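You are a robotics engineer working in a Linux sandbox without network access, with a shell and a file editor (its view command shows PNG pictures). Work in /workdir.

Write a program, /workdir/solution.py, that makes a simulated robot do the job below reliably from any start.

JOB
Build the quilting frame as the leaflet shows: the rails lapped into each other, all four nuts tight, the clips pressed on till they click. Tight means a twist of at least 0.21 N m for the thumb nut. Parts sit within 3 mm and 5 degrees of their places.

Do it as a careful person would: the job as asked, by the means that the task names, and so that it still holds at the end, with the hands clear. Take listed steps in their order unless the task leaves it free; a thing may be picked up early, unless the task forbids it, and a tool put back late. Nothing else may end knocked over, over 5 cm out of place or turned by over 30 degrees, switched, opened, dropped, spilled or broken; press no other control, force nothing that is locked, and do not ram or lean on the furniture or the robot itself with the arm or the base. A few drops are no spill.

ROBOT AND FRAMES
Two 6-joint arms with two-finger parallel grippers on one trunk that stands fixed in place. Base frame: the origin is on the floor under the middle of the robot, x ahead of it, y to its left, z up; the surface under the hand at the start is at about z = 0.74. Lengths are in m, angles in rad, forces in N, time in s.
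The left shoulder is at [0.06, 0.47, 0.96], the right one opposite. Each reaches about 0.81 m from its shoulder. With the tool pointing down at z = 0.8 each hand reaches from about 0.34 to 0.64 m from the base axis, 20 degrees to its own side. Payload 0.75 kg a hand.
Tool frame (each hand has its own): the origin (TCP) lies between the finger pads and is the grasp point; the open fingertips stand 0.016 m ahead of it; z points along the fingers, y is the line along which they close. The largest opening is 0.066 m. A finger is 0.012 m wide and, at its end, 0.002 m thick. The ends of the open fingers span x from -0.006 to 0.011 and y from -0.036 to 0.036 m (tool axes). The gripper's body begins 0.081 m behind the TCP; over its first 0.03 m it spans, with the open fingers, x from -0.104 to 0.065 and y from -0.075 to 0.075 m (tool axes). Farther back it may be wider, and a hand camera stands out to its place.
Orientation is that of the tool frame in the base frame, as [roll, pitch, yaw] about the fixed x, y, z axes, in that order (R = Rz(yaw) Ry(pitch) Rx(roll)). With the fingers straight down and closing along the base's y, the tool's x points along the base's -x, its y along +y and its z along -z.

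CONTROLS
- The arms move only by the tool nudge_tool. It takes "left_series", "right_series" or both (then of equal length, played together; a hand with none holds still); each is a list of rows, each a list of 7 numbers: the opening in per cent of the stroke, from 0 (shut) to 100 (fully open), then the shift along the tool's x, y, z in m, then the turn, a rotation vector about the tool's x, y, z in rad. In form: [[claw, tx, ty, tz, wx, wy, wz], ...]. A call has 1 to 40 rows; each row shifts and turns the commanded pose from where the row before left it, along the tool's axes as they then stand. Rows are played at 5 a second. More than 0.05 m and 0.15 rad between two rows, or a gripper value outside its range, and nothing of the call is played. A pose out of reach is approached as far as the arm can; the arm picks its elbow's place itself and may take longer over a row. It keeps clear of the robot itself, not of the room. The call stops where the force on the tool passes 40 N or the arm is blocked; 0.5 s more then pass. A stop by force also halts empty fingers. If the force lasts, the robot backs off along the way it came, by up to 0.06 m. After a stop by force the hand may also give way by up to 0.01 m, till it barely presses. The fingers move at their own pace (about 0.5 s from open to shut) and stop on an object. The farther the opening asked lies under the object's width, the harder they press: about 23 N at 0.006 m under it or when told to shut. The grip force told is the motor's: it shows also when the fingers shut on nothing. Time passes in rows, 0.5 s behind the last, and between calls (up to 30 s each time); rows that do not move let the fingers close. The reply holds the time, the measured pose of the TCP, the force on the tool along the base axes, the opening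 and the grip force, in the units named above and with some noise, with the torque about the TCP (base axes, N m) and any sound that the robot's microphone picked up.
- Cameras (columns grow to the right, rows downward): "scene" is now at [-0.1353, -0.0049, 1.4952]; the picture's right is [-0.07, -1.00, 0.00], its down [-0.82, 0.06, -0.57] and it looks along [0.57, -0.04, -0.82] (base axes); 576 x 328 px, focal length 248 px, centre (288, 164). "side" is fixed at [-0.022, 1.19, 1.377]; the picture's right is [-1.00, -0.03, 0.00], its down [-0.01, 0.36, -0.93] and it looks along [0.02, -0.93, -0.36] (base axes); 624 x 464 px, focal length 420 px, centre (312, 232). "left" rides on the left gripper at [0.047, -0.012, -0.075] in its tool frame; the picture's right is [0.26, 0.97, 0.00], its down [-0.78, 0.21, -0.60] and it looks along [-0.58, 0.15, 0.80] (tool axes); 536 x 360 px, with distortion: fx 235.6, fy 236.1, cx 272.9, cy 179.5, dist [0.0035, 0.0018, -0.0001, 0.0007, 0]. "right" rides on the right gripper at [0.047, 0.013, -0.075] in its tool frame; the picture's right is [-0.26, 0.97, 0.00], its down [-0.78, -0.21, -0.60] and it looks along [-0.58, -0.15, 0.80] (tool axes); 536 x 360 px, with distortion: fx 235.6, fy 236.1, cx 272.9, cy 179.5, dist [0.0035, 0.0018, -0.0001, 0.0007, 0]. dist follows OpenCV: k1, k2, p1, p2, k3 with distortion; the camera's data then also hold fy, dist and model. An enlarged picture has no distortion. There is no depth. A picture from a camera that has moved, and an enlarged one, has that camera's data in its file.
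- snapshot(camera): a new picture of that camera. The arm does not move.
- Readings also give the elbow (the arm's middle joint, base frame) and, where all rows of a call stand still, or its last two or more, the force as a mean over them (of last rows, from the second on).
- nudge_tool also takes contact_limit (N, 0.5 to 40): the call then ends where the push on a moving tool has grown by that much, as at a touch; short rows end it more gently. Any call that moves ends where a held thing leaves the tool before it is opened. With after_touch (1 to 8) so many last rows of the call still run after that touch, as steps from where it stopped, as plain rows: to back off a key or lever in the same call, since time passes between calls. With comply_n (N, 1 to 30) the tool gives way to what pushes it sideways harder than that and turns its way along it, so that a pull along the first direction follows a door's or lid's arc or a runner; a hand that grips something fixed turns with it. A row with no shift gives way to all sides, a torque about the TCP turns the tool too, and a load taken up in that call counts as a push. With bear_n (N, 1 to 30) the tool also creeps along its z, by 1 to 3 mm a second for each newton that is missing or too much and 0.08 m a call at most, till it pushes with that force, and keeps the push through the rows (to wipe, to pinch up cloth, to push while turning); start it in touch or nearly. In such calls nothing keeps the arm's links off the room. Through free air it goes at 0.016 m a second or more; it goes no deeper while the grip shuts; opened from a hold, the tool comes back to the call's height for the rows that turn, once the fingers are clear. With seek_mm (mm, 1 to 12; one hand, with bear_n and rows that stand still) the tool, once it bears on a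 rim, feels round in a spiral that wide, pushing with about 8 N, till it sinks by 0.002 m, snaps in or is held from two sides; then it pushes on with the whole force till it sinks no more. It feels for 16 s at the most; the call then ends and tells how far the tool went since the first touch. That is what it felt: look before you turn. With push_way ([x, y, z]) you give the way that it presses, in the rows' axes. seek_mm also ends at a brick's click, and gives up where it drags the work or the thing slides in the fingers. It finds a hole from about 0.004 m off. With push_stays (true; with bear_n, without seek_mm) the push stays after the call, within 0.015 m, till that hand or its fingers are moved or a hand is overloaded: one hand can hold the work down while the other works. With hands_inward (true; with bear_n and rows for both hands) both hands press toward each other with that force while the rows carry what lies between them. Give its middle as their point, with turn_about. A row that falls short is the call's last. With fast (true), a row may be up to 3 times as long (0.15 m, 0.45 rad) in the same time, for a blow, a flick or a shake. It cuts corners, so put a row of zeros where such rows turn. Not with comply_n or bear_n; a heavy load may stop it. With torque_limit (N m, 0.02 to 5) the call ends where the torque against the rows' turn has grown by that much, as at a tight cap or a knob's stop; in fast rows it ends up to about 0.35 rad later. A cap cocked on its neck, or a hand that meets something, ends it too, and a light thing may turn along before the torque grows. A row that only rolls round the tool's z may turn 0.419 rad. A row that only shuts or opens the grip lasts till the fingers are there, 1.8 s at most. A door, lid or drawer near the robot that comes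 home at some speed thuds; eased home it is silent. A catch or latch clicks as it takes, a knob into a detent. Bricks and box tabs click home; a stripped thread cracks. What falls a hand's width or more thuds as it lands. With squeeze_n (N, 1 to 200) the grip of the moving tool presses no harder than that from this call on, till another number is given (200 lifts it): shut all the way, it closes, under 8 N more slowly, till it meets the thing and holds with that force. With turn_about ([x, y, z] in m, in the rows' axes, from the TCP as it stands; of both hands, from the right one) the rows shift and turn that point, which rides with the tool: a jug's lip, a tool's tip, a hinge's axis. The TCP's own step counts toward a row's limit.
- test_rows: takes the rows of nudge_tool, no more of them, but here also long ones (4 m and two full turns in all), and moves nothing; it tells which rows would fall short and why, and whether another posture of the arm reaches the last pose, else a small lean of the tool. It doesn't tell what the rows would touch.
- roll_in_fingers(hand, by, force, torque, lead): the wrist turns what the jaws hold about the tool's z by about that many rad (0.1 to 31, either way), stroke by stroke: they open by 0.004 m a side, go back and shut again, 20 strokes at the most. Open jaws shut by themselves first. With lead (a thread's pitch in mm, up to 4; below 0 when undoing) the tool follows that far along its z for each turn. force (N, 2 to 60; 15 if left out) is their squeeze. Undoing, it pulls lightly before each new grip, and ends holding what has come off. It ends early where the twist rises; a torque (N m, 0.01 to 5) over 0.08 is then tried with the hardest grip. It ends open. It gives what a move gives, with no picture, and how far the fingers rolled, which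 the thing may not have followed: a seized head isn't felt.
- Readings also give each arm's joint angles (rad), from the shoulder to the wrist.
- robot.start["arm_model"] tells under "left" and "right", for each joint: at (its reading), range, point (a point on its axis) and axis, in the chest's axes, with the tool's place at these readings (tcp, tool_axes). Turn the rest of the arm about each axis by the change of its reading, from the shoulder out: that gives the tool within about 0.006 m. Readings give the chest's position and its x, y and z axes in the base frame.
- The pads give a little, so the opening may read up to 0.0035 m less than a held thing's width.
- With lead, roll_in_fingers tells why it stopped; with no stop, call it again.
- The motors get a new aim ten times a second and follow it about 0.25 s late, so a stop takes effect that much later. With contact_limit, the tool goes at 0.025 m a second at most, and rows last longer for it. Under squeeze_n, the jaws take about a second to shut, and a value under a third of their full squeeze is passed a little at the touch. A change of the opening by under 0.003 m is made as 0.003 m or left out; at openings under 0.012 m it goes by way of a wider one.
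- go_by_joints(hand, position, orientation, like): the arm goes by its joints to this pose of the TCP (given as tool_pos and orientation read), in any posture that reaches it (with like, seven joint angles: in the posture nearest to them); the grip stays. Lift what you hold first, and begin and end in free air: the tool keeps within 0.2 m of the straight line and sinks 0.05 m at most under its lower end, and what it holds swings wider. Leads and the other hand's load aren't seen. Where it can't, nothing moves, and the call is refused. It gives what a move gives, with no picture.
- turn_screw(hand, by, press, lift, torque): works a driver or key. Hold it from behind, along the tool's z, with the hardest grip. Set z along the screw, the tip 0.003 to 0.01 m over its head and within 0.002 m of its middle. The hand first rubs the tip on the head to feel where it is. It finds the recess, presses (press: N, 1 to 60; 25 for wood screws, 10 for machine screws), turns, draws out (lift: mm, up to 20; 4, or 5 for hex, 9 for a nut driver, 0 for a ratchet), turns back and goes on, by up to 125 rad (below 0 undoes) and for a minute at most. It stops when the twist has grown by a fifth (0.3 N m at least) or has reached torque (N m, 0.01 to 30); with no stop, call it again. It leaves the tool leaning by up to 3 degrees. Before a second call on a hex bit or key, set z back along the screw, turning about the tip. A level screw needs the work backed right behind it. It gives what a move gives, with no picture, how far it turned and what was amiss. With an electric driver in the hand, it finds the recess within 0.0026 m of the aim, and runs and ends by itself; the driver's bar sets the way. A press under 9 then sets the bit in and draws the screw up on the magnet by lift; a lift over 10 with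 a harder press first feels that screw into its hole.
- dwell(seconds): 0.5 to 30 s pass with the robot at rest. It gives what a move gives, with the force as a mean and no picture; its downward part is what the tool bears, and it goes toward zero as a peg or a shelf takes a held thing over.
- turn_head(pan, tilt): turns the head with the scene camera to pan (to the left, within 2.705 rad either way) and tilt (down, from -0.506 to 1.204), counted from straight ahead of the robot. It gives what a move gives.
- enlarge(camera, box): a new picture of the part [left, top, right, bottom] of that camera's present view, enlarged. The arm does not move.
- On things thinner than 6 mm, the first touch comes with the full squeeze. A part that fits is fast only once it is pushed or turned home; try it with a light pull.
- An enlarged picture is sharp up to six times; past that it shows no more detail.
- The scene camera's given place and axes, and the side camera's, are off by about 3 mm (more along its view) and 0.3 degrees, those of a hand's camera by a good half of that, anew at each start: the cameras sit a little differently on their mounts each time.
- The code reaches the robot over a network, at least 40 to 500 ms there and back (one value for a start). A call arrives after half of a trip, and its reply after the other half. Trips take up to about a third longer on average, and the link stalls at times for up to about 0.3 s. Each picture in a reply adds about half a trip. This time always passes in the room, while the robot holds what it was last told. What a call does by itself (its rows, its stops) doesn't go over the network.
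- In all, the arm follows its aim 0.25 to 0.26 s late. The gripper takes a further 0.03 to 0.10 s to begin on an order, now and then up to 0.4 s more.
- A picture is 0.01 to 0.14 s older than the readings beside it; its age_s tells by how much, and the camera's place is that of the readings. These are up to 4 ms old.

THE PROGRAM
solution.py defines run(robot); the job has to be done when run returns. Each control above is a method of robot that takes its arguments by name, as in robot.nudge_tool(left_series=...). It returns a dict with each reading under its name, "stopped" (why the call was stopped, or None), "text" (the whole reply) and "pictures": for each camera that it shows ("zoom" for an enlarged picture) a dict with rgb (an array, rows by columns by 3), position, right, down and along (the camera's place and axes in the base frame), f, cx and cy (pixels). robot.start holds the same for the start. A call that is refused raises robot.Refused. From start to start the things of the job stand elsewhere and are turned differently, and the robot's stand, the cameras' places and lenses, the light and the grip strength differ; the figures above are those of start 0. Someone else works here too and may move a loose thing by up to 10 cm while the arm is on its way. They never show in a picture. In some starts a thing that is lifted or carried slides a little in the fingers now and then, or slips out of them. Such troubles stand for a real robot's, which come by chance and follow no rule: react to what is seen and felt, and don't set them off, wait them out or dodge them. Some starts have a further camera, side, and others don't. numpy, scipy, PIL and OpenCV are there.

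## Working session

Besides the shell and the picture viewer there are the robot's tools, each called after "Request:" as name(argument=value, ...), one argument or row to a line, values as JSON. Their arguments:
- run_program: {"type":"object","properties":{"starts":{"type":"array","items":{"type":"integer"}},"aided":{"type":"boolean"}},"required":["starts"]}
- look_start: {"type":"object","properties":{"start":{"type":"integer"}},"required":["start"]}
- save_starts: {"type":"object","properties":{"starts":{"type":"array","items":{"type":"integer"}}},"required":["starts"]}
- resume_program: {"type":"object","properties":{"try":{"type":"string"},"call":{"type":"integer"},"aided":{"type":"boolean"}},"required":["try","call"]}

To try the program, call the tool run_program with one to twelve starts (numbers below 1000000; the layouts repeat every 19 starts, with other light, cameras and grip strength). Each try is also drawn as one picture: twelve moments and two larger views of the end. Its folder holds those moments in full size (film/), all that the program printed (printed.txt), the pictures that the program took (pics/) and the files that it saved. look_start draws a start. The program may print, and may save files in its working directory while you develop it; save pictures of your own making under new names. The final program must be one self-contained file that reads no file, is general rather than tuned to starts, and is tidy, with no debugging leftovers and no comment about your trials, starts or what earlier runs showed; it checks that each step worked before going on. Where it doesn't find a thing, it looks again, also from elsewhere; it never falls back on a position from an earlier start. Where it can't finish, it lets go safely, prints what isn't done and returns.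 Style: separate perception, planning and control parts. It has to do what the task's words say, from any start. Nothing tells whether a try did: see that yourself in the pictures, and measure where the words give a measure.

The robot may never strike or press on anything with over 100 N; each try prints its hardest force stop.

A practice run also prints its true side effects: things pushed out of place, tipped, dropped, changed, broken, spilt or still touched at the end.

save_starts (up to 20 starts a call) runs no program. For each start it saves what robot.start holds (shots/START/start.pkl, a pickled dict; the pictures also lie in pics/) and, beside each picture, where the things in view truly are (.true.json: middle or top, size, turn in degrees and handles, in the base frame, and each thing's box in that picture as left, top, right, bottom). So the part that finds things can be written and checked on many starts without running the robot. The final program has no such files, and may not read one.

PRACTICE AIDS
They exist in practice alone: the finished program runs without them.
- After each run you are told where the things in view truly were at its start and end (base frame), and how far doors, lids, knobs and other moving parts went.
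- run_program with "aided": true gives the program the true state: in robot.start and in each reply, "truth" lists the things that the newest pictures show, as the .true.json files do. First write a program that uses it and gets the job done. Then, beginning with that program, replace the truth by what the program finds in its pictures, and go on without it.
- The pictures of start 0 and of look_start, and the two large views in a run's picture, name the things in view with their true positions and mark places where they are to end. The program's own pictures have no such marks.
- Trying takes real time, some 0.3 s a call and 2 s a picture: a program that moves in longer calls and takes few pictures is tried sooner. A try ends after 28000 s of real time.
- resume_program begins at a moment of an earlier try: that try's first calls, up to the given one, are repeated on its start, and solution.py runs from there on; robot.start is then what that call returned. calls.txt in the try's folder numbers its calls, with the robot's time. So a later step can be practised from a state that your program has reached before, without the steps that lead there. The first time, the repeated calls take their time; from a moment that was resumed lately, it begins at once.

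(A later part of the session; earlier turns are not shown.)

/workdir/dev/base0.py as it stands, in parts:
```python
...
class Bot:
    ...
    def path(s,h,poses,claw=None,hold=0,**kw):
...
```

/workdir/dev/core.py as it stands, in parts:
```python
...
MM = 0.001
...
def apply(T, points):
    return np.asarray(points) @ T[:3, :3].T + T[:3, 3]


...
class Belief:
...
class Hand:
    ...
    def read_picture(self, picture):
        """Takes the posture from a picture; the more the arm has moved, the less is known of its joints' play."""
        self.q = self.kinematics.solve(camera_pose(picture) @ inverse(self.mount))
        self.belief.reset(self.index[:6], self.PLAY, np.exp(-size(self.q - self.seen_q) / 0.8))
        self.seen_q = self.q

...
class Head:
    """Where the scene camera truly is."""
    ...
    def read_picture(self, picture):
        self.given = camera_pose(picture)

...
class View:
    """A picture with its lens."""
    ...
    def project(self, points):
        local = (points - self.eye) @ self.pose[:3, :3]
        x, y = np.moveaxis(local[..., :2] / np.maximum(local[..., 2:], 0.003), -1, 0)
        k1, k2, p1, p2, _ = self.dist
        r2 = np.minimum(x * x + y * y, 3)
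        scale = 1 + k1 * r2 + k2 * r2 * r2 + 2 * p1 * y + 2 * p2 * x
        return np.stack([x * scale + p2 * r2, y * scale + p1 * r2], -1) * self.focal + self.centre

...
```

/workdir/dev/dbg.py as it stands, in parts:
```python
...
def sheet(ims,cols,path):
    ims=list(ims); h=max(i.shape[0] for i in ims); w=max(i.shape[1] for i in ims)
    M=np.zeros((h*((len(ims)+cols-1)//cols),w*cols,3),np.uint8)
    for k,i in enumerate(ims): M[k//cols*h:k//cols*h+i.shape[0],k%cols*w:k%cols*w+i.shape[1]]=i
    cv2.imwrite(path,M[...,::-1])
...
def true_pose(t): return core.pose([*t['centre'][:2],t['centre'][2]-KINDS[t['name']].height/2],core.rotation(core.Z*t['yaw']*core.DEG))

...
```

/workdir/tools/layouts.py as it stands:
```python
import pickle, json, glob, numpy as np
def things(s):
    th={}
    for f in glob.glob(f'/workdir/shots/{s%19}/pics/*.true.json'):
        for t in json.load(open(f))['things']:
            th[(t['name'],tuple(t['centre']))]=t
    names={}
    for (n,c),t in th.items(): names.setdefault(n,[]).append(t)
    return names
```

Request:
run_program(
  starts=[3,4,8,14,15,16,1],
  aided=true,
)

```text
start 3: the program ran to its end; ended at 14 s after 11 calls; force stops 0; side effects: none; picture: runs/016_start3/film.png
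truly, at the start (base frame, m): frame base middle [0.535, -0.056, 0.797], turned -13.0 degrees; long rail middle [0.505, 0.149, 0.757], turned -11.0 degrees; short rail middle [0.526, 0.255, 0.757], turned -11.0 degrees; long rail middle [0.515, 0.202, 0.757], turned -11.0 degrees; short rail middle [0.459, 0.339, 0.757], turned 167.0 degrees; turned leg middle [0.612, -0.269, 0.778], turned -90.0 degrees; washer middle [0.462, -0.269, 0.757], turned -90.0 degrees; turned leg middle [0.612, -0.323, 0.778], turned -90.0 degrees; washer middle [0.462, -0.323, 0.757], turned -90.0 degrees; turned leg middle [0.631, -0.384, 0.778], turned -63.0 degrees; washer middle [0.462, -0.377, 0.757], turned -90.0 degrees; turned leg middle [0.612, -0.431, 0.778], turned -90.0 degrees; washer middle [0.462, -0.431, 0.757], turned -90.0 degrees; thumb nut middle [0.568, -0.252, 0.756], turned -67.0 degrees; quilt clip middle [0.387, -0.269, 0.756], turned 0.0 degrees; thumb nut middle [0.516, -0.301, 0.756], turned -32.0 degrees
truly, at the end (base frame, m): frame base middle [0.535, -0.056, 0.797], turned -13.0 degrees; long rail middle [0.505, 0.149, 0.757], turned -11.0 degrees; short rail middle [0.526, 0.255, 0.757], turned -11.0 degrees; long rail middle [0.515, 0.202, 0.757], turned -11.0 degrees; short rail middle [0.459, 0.339, 0.757], turned 167.0 degrees; turned leg middle [0.612, -0.269, 0.778], turned -90.0 degrees; washer middle [0.462, -0.269, 0.757], turned -90.0 degrees; turned leg middle [0.612, -0.323, 0.778], turned -90.0 degrees; washer middle [0.462, -0.323, 0.757], turned -90.0 degrees; turned leg middle [0.631, -0.384, 0.778], turned -63.0 degrees; washer middle [0.462, -0.377, 0.757], turned -90.0 degrees; turned leg middle [0.612, -0.431, 0.778], turned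 -90.0 degrees; washer middle [0.462, -0.431, 0.757], turned -90.0 degrees; thumb nut middle [0.568, -0.252, 0.756], turned -67.0 degrees; quilt clip middle [0.387, -0.269, 0.756], turned 0.0 degrees; thumb nut middle [0.516, -0.301, 0.756], turned -32.0 degrees

start 4: the program ran to its end; ended at 18 s after 11 calls; force stops 0; side effects: none; picture: runs/016_start4/film.png
truly, at the start (base frame, m): frame base middle [0.543, 0.01, 0.797], turned -171.0 degrees; long rail middle [0.555, 0.206, 0.757], turned -12.0 degrees; short rail middle [0.578, 0.312, 0.757], turned -12.0 degrees; long rail middle [0.566, 0.259, 0.757], turned -12.0 degrees; short rail middle [0.589, 0.365, 0.757], turned -12.0 degrees; turned leg middle [0.648, -0.227, 0.778], turned 30.0 degrees; washer middle [0.512, -0.219, 0.757], turned -90.0 degrees; turned leg middle [0.662, -0.273, 0.778], turned -90.0 degrees; washer middle [0.512, -0.273, 0.757], turned -90.0 degrees; turned leg middle [0.632, -0.328, 0.778], turned -44.0 degrees; washer middle [0.512, -0.327, 0.757], turned -90.0 degrees; turned leg middle [0.625, -0.385, 0.778], turned 98.0 degrees; washer middle [0.512, -0.381, 0.757], turned -90.0 degrees; thumb nut middle [0.594, -0.205, 0.756], turned -163.0 degrees; quilt clip middle [0.437, -0.219, 0.756], turned 0.0 degrees; thumb nut middle [0.587, -0.273, 0.756], turned -90.0 degrees
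truly, at the end (base frame, m): frame base middle [0.543, 0.01, 0.797], turned -171.0 degrees; long rail middle [0.555, 0.206, 0.757], turned -12.0 degrees; short rail middle [0.578, 0.312, 0.757], turned -12.0 degrees; long rail middle [0.566, 0.259, 0.757], turned -12.0 degrees; short rail middle [0.589, 0.365, 0.757], turned -12.0 degrees; turned leg middle [0.648, -0.227, 0.778], turned 30.0 degrees; washer middle [0.512, -0.219, 0.757], turned -90.0 degrees; turned leg middle [0.662, -0.273, 0.778], turned -90.0 degrees; washer middle [0.512, -0.273, 0.757], turned -90.0 degrees; turned leg middle [0.632, -0.328, 0.778], turned -44.0 degrees; washer middle [0.512, -0.327, 0.757], turned -90.0 degrees; turned leg middle [0.625, -0.385, 0.778], turned 98.0 degrees; washer middle [0.512, -0.381, 0.757], turned -90.0 degrees; thumb nut middle [0.594, -0.205, 0.756], turned -163.0 degrees; quilt clip middle [0.437, -0.219, 0.756], turned 0.0 degrees; thumb nut middle [0.587, -0.273, 0.756], turned -90.0 degrees

start 8: the program ran to its end; ended at 14 s after 11 calls; force stops 0; side effects: none; picture: runs/016_start8/film.png
truly, at the start (base frame, m): frame base middle [0.522, 0.046, 0.797], turned 99.0 degrees; long rail middle [0.45, 0.251, 0.757], turned -1.0 degrees; short rail middle [0.452, 0.359, 0.757], turned -1.0 degrees; long rail middle [0.451, 0.305, 0.757], turned -1.0 degrees; short rail middle [0.42, 0.415, 0.757], turned -6.0 degrees; turned leg middle [0.537, -0.146, 0.778], turned -171.0 degrees; washer middle [0.414, -0.168, 0.757], turned -90.0 degrees; turned leg middle [0.564, -0.221, 0.778], turned -90.0 degrees; washer middle [0.414, -0.222, 0.757], turned -90.0 degrees; turned leg middle [0.564, -0.275, 0.778],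 turned -90.0 degrees; washer middle [0.414, -0.276, 0.757], turned -90.0 degrees; turned leg middle [0.565, -0.329, 0.778], turned -90.0 degrees; washer middle [0.415, -0.33, 0.757], turned -90.0 degrees; thumb nut middle [0.489, -0.167, 0.756], turned -90.0 degrees; quilt clip middle [0.339, -0.168, 0.756], turned 0.0 degrees; thumb nut middle [0.489, -0.221, 0.756], turned -90.0 degrees
truly, at the end (base frame, m): frame base middle [0.522, 0.046, 0.797], turned 99.0 degrees; long rail middle [0.45, 0.251, 0.757], turned -1.0 degrees; short rail middle [0.452, 0.359, 0.757], turned -1.0 degrees; long rail middle [0.451, 0.305, 0.757], turned -1.0 degrees; short rail middle [0.42, 0.415, 0.757], turned -6.0 degrees; turned leg middle [0.537, -0.146, 0.778], turned -171.0 degrees; washer middle [0.414, -0.168, 0.757], turned -90.0 degrees; turned leg middle [0.564, -0.221, 0.778], turned -90.0 degrees; washer middle [0.414, -0.222, 0.757], turned -90.0 degrees; turned leg middle [0.564, -0.275, 0.778], turned -90.0 degrees; washer middle [0.414, -0.276, 0.757], turned -90.0 degrees; turned leg middle [0.565, -0.329, 0.778], turned -90.0 degrees; washer middle [0.415, -0.33, 0.757], turned -90.0 degrees; thumb nut middle [0.489, -0.167, 0.756], turned -90.0 degrees; quilt clip middle [0.339, -0.168, 0.756], turned 0.0 degrees; thumb nut middle [0.489, -0.221, 0.756], turned -90.0 degrees

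start 14: the program ran to its end; ended at 14 s after 11 calls; force stops 0; side effects: none; picture: runs/016_start14/film.png
truly, at the start (base frame, m): frame base middle [0.597, -0.114, 0.797], turned 80.0 degrees; long rail middle [0.555, 0.079, 0.757], turned -179.0 degrees; short rail middle [0.53, 0.207, 0.757], turned -1.0 degrees; long rail middle [0.529, 0.153, 0.757], turned -1.0 degrees; short rail middle [0.59, 0.288, 0.757], turned -165.0 degrees; turned leg middle [0.647, -0.325, 0.778], turned 11.0 degrees; washer middle [0.513, -0.319, 0.757], turned -90.0 degrees; turned leg middle [0.663, -0.373, 0.778], turned -90.0 degrees; washer middle [0.513, -0.373, 0.757], turned -90.0 degrees; turned leg middle [0.628, -0.42, 0.778], turned -92.0 degrees; washer middle [0.513, -0.427, 0.757], turned -90.0 degrees; turned leg middle [0.663, -0.481, 0.778], turned -90.0 degrees; washer middle [0.513, -0.481, 0.757], turned -90.0 degrees; thumb nut middle [0.577, -0.309, 0.756], turned -61.0 degrees; quilt clip middle [0.459, -0.32, 0.756], turned -84.0 degrees; thumb nut middle [0.588, -0.373, 0.756], turned -90.0 degrees
truly, at the end (base frame, m): frame base middle [0.597, -0.114, 0.797], turned 80.0 degrees; long rail middle [0.555, 0.079, 0.757], turned -179.0 degrees; short rail middle [0.53, 0.207, 0.757], turned -1.0 degrees; long rail middle [0.529, 0.153, 0.757], turned -1.0 degrees; short rail middle [0.59, 0.288, 0.757], turned -165.0 degrees; turned leg middle [0.647, -0.325, 0.778], turned 11.0 degrees; washer middle [0.513, -0.319, 0.757], turned -90.0 degrees; turned leg middle [0.663, -0.373, 0.778], turned -90.0 degrees; washer middle [0.513, -0.373, 0.757], turned -90.0 degrees; turned leg middle [0.628, -0.42, 0.778],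 turned -92.0 degrees; washer middle [0.513, -0.427, 0.757], turned -90.0 degrees; turned leg middle [0.663, -0.481, 0.778], turned -90.0 degrees; washer middle [0.513, -0.481, 0.757], turned -90.0 degrees; thumb nut middle [0.577, -0.309, 0.756], turned -61.0 degrees; quilt clip middle [0.459, -0.32, 0.756], turned -84.0 degrees; thumb nut middle [0.588, -0.373, 0.756], turned -90.0 degrees

start 15: the program ran to its end; ended at 14 s after 11 calls; force stops 0; side effects: none; picture: runs/016_start15/film.png
truly, at the start (base frame, m): frame base middle [0.567, -0.118, 0.797], turned -5.0 degrees; long rail middle [0.593, 0.077, 0.757], turned 1.0 degrees; short rail middle [0.632, 0.275, 0.757], turned 108.0 degrees; long rail middle [0.541, 0.148, 0.757], turned 1.0 degrees; short rail middle [0.458, 0.273, 0.757], turned -157.0 degrees; turned leg middle [0.656, -0.303, 0.778], turned -151.0 degrees; washer middle [0.512, -0.319, 0.757], turned -90.0 degrees; turned leg middle [0.646, -0.375, 0.778], turned -9.0 degrees; washer middle [0.512, -0.373, 0.757], turned -90.0 degrees; turned leg middle [0.688, -0.436, 0.778], turned 5.0 degrees; washer middle [0.513, -0.427, 0.757], turned -90.0 degrees; turned leg middle [0.611, -0.488, 0.778], turned 7.0 degrees; washer middle [0.513, -0.481, 0.757], turned -90.0 degrees; thumb nut middle [0.587, -0.319, 0.756], turned -90.0 degrees; quilt clip middle [0.438, -0.319, 0.756], turned 0.0 degrees; thumb nut middle [0.587, -0.373, 0.756], turned -90.0 degrees
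truly, at the end (base frame, m): frame base middle [0.567, -0.118, 0.797], turned -5.0 degrees; long rail middle [0.593, 0.077, 0.757], turned 1.0 degrees; short rail middle [0.632, 0.275, 0.757], turned 108.0 degrees; long rail middle [0.541, 0.148, 0.757], turned 1.0 degrees; short rail middle [0.458, 0.273, 0.757], turned -157.0 degrees; turned leg middle [0.656, -0.303, 0.778], turned -151.0 degrees; washer middle [0.512, -0.319, 0.757], turned -90.0 degrees; turned leg middle [0.646, -0.375, 0.778], turned -9.0 degrees; washer middle [0.512, -0.373, 0.757], turned -90.0 degrees; turned leg middle [0.688, -0.436, 0.778], turned 5.0 degrees; washer middle [0.513, -0.427, 0.757], turned -90.0 degrees; turned leg middle [0.611, -0.488, 0.778], turned 7.0 degrees; washer middle [0.513, -0.481, 0.757], turned -90.0 degrees; thumb nut middle [0.587, -0.319, 0.756], turned -90.0 degrees; quilt clip middle [0.438, -0.319, 0.756], turned 0.0 degrees; thumb nut middle [0.587, -0.373, 0.756], turned -90.0 degrees

start 16: the program ran to its end; ended at 14 s after 11 calls; force stops 0; side effects: none; picture: runs/016_start16/film.png
truly, at the start (base frame, m): frame base middle [0.491, 0.046, 0.797], turned 17.0 degrees; long rail middle [0.538, 0.234, 0.757], turned -3.0 degrees; short rail middle [0.542, 0.342, 0.757], turned -3.0 degrees; long rail middle [0.54, 0.288, 0.757], turned -3.0 degrees; short rail middle [0.477, 0.404, 0.757], turned 173.0 degrees; turned leg middle [0.591, -0.149, 0.778], turned -7.0 degrees; washer middle [0.462, -0.169, 0.757], turned -90.0 degrees; turned leg middle [0.612, -0.223, 0.778], turned -90.0 degrees; washer middle [0.462, -0.223, 0.757], turned -90.0 degrees; turned leg middle [0.636, -0.299, 0.778], turned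 -81.0 degrees; washer middle [0.462, -0.277, 0.757], turned -90.0 degrees; turned leg middle [0.591, -0.334, 0.778], turned -105.0 degrees; washer middle [0.462, -0.331, 0.757], turned -90.0 degrees; thumb nut middle [0.542, -0.157, 0.756], turned -170.0 degrees; quilt clip middle [0.365, -0.165, 0.756], turned 146.0 degrees; thumb nut middle [0.537, -0.223, 0.756], turned -90.0 degrees
truly, at the end (base frame, m): frame base middle [0.491, 0.046, 0.797], turned 17.0 degrees; long rail middle [0.538, 0.234, 0.757], turned -3.0 degrees; short rail middle [0.542, 0.342, 0.757], turned -3.0 degrees; long rail middle [0.54, 0.288, 0.757], turned -3.0 degrees; short rail middle [0.477, 0.404, 0.757], turned 173.0 degrees; turned leg middle [0.591, -0.149, 0.778], turned -7.0 degrees; washer middle [0.462, -0.169, 0.757], turned -90.0 degrees; turned leg middle [0.612, -0.223, 0.778], turned -90.0 degrees; washer middle [0.462, -0.223, 0.757], turned -90.0 degrees; turned leg middle [0.636, -0.299, 0.778], turned -81.0 degrees; washer middle [0.462, -0.277, 0.757], turned -90.0 degrees; turned leg middle [0.591, -0.334, 0.778], turned -105.0 degrees; washer middle [0.462, -0.331, 0.757], turned -90.0 degrees; thumb nut middle [0.542, -0.157, 0.756], turned -170.0 degrees; quilt clip middle [0.365, -0.165, 0.756], turned 146.0 degrees; thumb nut middle [0.537, -0.223, 0.756], turned -90.0 degrees

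start 1: the program ran to its end; ended at 16 s after 11 calls; force stops 0; side effects: none; picture: runs/016_start1/film.png
truly, at the start (base frame, m): frame base middle [0.429, -0.015, 0.797], turned 2.0 degrees; long rail middle [0.42, 0.212, 0.757], turned -1.0 degrees; short rail middle [0.378, 0.32, 0.757], turned 0.0 degrees; long rail middle [0.378, 0.266, 0.757], turned 0.0 degrees; short rail middle [0.318, 0.405, 0.757], turned 162.0 degrees; turned leg middle [0.513, -0.219, 0.778], turned -90.0 degrees; washer middle [0.363, -0.219, 0.757], turned -90.0 degrees; turned leg middle [0.513, -0.273, 0.778], turned -90.0 degrees; washer middle [0.363, -0.273, 0.757], turned -90.0 degrees; turned leg middle [0.513, -0.327, 0.778], turned -90.0 degrees; washer middle [0.363, -0.327, 0.757], turned -90.0 degrees; turned leg middle [0.512, -0.406, 0.778], turned -120.0 degrees; washer middle [0.363, -0.381, 0.757], turned -90.0 degrees; thumb nut middle [0.438, -0.219, 0.756], turned -90.0 degrees; quilt clip middle [0.308, -0.199, 0.756], turned -143.0 degrees; thumb nut middle [0.438, -0.273, 0.756], turned -90.0 degrees
truly, at the end (base frame, m): frame base middle [0.429, -0.015, 0.797], turned 2.0 degrees; long rail middle [0.42, 0.212, 0.757], turned -1.0 degrees; short rail middle [0.378, 0.32, 0.757], turned 0.0 degrees; long rail middle [0.378, 0.266, 0.757], turned 0.0 degrees; short rail middle [0.318, 0.405, 0.757], turned 162.0 degrees; turned leg middle [0.513, -0.219, 0.778], turned -90.0 degrees; washer middle [0.363, -0.219, 0.757], turned -90.0 degrees; turned leg middle [0.513, -0.273, 0.778], turned -90.0 degrees; washer middle [0.363, -0.273, 0.757], turned -90.0 degrees; turned leg middle [0.513, -0.327, 0.778], turned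 -90.0 degrees; washer middle [0.363, -0.327, 0.757], turned -90.0 degrees; turned leg middle [0.512, -0.406, 0.778], turned -120.0 degrees; washer middle [0.363, -0.381, 0.757], turned -90.0 degrees; thumb nut middle [0.438, -0.219, 0.756], turned -90.0 degrees; quilt clip middle [0.308, -0.199, 0.756], turned -143.0 degrees; thumb nut middle [0.438, -0.273, 0.756], turned -90.0 degrees
```

```bash
cd /workdir && cat > tmp/s.py <<'E'
import sys,pickle,glob; sys.path[:0]=['tools','dev']
from dbg import *
from core import *
ims=[]
for f in sorted(glob.glob('runs/016*/log.pkl'))[:6]:
    D=pickle.load(open(f,'rb')); h=Head(Belief()); V=[]
    for n,k,r in D['log'][:-1]:
        if n=='enlarge': h.read_picture(r['pictures']['zoom']); V.append(View(r['pictures']['zoom'],h))
    print(f,[int(v.focal[0]) for v in V])
    xs,ys=np.meshgrid(np.arange(.9,.18,-.0015),np.arange(.68,-.74,-.0015),indexing='ij'); P=np.stack([xs,ys,0*xs+.744],-1); im=np.zeros((*xs.shape,3)); W=np.zeros(xs.shape)+1e-9
    for v in V:
        p=v.project(P); w=np.minimum(p,v.shape-1-p).min(-1).clip(0); im+=w[...,None]*cv2.remap(v.rgb,p.astype(np.float32),None,cv2.INTER_LINEAR); W+=w
    ims.append((im/W[...,None]).astype(np.uint8))
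sheet(ims,2,'tmp/a.png')
E
python3 tmp/s.py
```

```text
runs/016_start1/log.pkl [827, 901, 845, 1008, 1115, 1041]
runs/016_start14/log.pkl [824, 938, 859, 1002, 1141, 1048]
runs/016_start15/log.pkl [835, 883, 842, 1013, 1093, 1037]
runs/016_start16/log.pkl [834, 880, 840, 1013, 1090, 1036]
runs/016_start3/log.pkl [834, 913, 856, 1007, 1110, 1044]
runs/016_start4/log.pkl [840, 886, 851, 1011, 1083, 1038]
```

View /workdir/tmp/a.png

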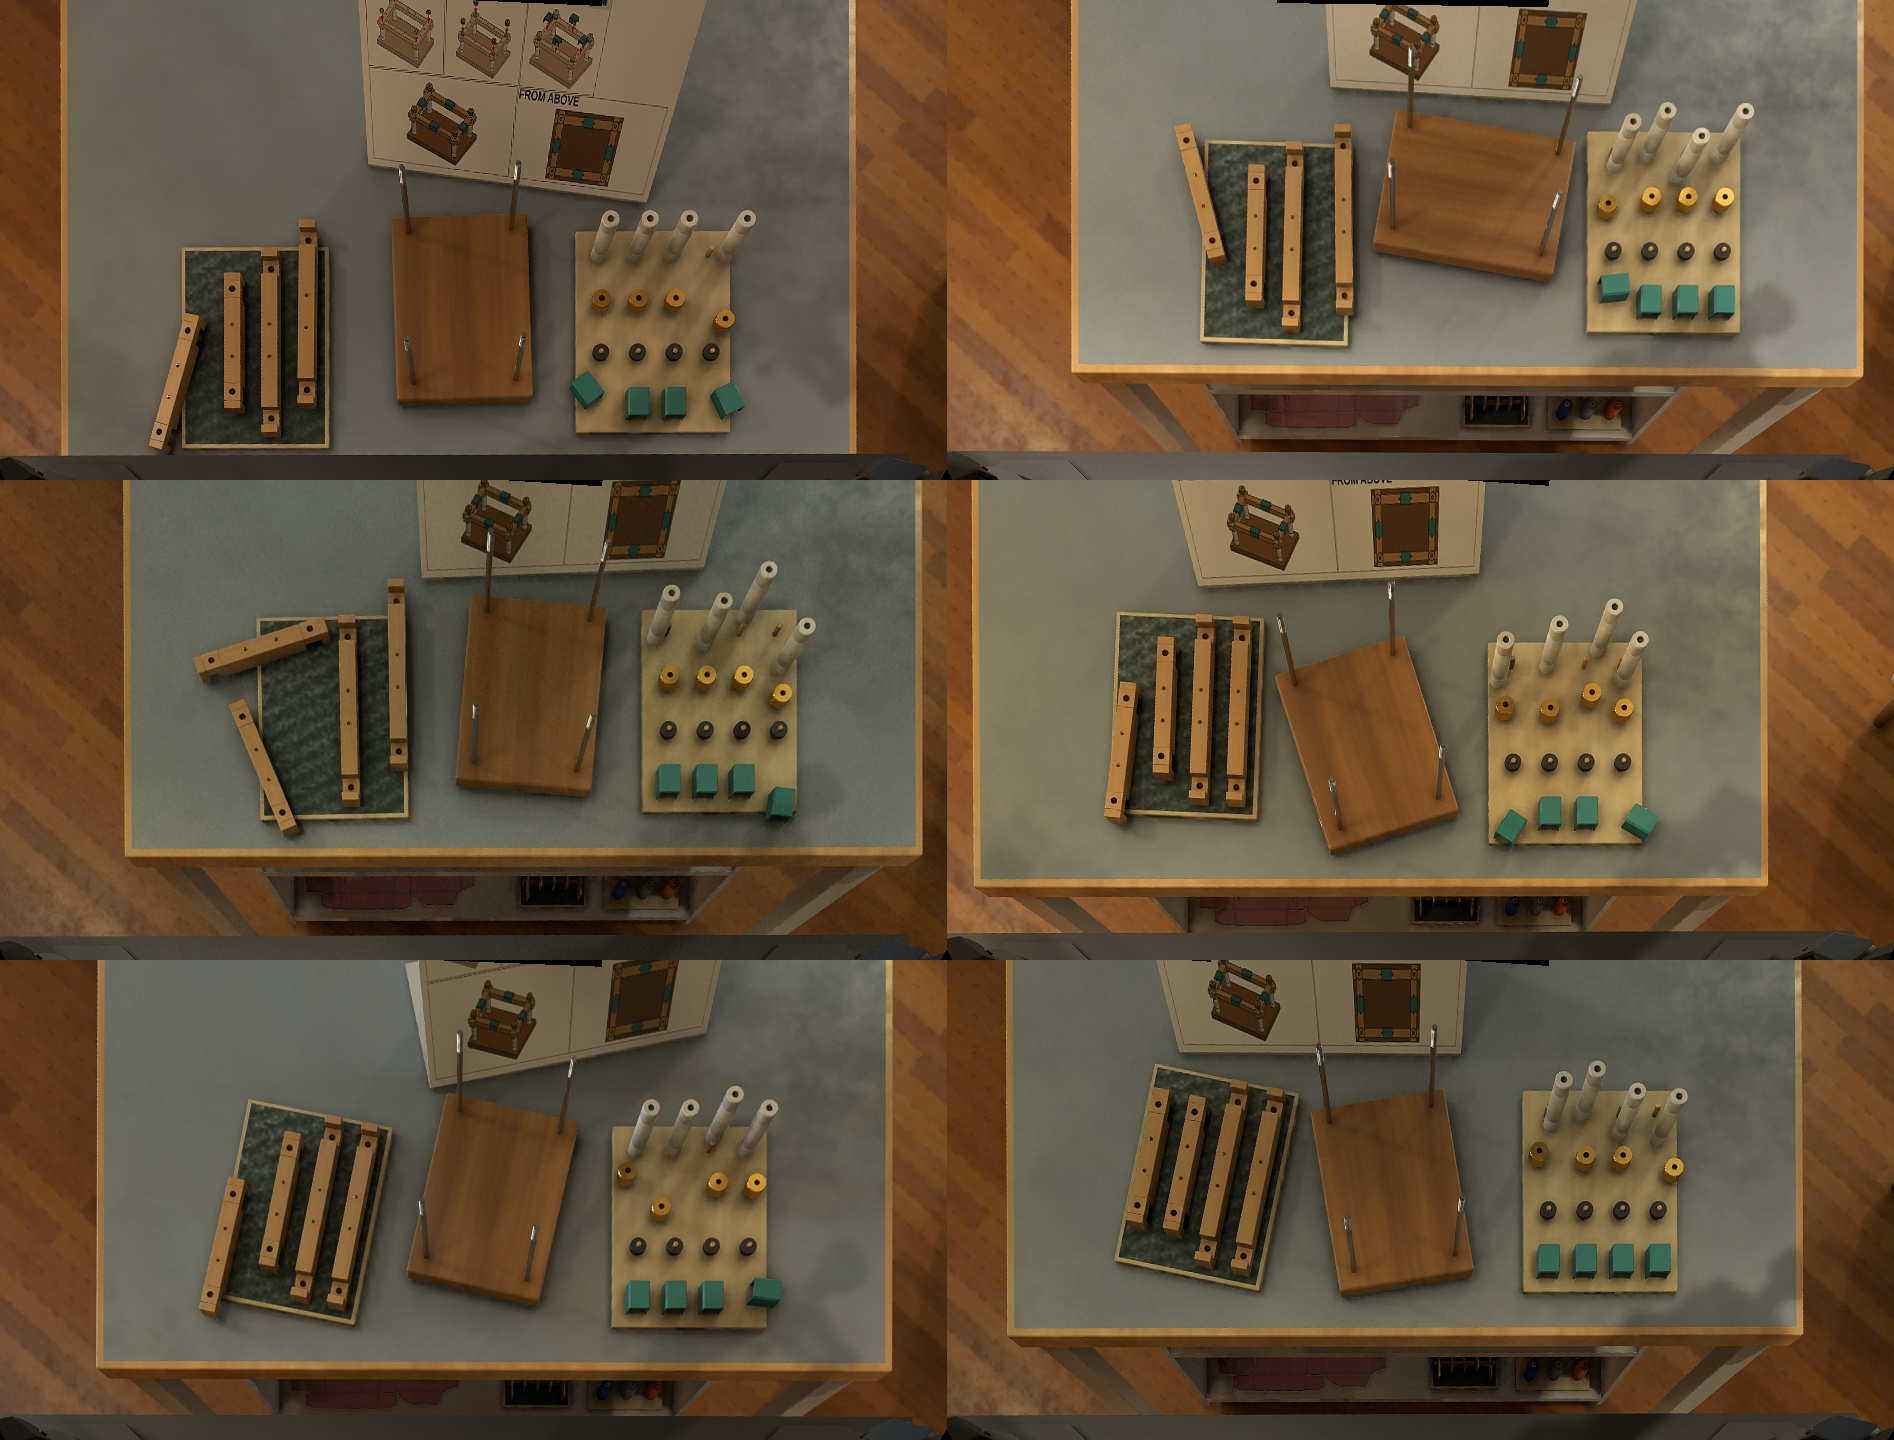

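```bash
cd /workdir && cat > tmp/col.py <<'E'
import sys,pickle,glob; sys.path[:0]=['tools','dev']
from dbg import *
from core import *
from layouts import things
S={}
def sample(V,P):
    P=np.atleast_2d(P); v=max(V,key=lambda v:np.minimum(v.project(P),v.shape-v.project(P)).min()); return np.log(cv2.remap(v.smooth,v.project(P)[None].astype(np.float32),None,cv2.INTER_LINEAR)[0]+4)
M=np.array([[1,-1,0],[0,1,-1],[0,1,0]]).T
for f in sorted(glob.glob('runs/016*/log.pkl')):
    D=pickle.load(open(f,'rb')); h=Head(Belief()); V=[]; th={}
    for n,k,r in D['log']:
        for t in r.get('truth') or []: th[t['name'],tuple(t['centre'])]=t
        if n=='enlarge': h.read_picture(r['pictures']['zoom']); V.append(View(r['pictures']['zoom'],h))
    b=[t for t in th.values() if t['name']=='frame base'][0]
    ref=np.median(sample(V,[(b['centre'][0]+.22,b['centre'][1]+.3+d,.74) for d in np.arange(0,.1,.01)]),0); print(f,len(th),np.exp(ref))
    for t in th.values():
        T=true_pose(t); n=t['name']
        P={'frame base':[(0,0,20),(60,40,20),(-60,-40,20),(60,-40,20)],'long rail':[(20,0,18),(-60,0,18)],'short rail':[(0,0,18),(45,0,18)],'turned leg':[(0,0,20),(0,0,30)],'washer':[(9,0,5),(-9,0,5)],'thumb nut':[(9,0,16),(-9,0,16),(0,0,0)],'quilt clip':[(0,0,17)]}[n]
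        S.setdefault(n,[]).extend((sample(V,apply(T,np.array(P)*MM))-ref)@M)
        if n=='washer': S.setdefault('tray',[]).extend((sample(V,T[:3,3]+[.03,.01,-.007])-ref)@M)
        if n=='long rail' and t['centre'][1]>b['centre'][1]+.23: S.setdefault('felt',[]).extend((sample(V,T[:3,3]+[0,-.027,0])-ref)@M)
    S.setdefault('easel',[]).append((np.median(sample(V,[(b['centre'][0]+.28,b['centre'][1]-.09+d,.74) for d in np.arange(-.05,.05,.01)]),0)-ref)@M)
    S.setdefault('table',[]).extend([(sample(V,(b['centre'][0]+dx,b['centre'][1]+dy,.74))[0]-ref)@M for dx,dy in[(-.18,0),(-.18,-.5),(0,-.5),(.2,-.5),(.17,0),(.15,.48)]])
for n,l in S.items(): l=np.array(l); print('%-11s'%n,np.median(l,0),l.std(0),l.min(0),l.max(0))
E
python3 tmp/col.py
```

```text
runs/016_start1/log.pkl 16 [107.23 100.25  87.05]
runs/016_start14/log.pkl 16 [131.28 129.28 113.88]
runs/016_start15/log.pkl 16 [ 99.57 102.59  91.13]
runs/016_start16/log.pkl 16 [109.8  105.5   86.95]
runs/016_start3/log.pkl 16 [105.46 107.59  99.41]
runs/016_start4/log.pkl 16 [92.97 92.88 81.87]
runs/016_start8/log.pkl 16 [117.91 117.82 104.47]
frame base  [ 0.41  0.57 -0.42] [0.01 0.02 0.12] [ 0.4   0.52 -0.61] [ 0.45  0.62 -0.18]
long rail   [0.32 0.45 0.  ] [0.02 0.05 0.1 ] [ 0.24  0.38 -0.3 ] [0.37 0.58 0.14]
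short rail  [0.31 0.45 0.08] [0.03 0.04 0.08] [ 0.21  0.31 -0.01] [0.33 0.48 0.31]
felt        [-0.02  0.11 -0.89] [0.02 0.09 0.22] [-0.05  0.05 -1.24] [ 0.    0.32 -0.56]
turned leg  [ 0.14  0.19 -0.04] [0.02 0.04 0.11] [ 0.09  0.07 -0.25] [0.18 0.26 0.2 ]
washer      [ 0.14  0.24 -0.61] [0.05 0.08 0.36] [ 0.06  0.06 -1.03] [0.27 0.4  0.24]
tray        [0.17 0.33 0.13] [0.02 0.03 0.11] [ 0.14  0.24 -0.1 ] [0.24 0.43 0.33]
thumb nut   [ 0.33  0.9  -0.3 ] [0.07 0.29 0.27] [ 0.19  0.32 -0.87] [0.46 1.43 0.26]
quilt clip  [-0.64  0.08 -0.02] [0.07 0.03 0.07] [-0.7   0.07 -0.12] [-0.51  0.15  0.11]
easel       [0.13 0.15 0.09] [0.12 0.16 0.27] [ 0.09  0.11 -0.5 ] [0.4  0.5  0.18]
table       [ 0.01  0.03 -0.04] [0.02 0.04 0.17] [-0.02 -0.03 -0.56] [0.09 0.12 0.21]
```

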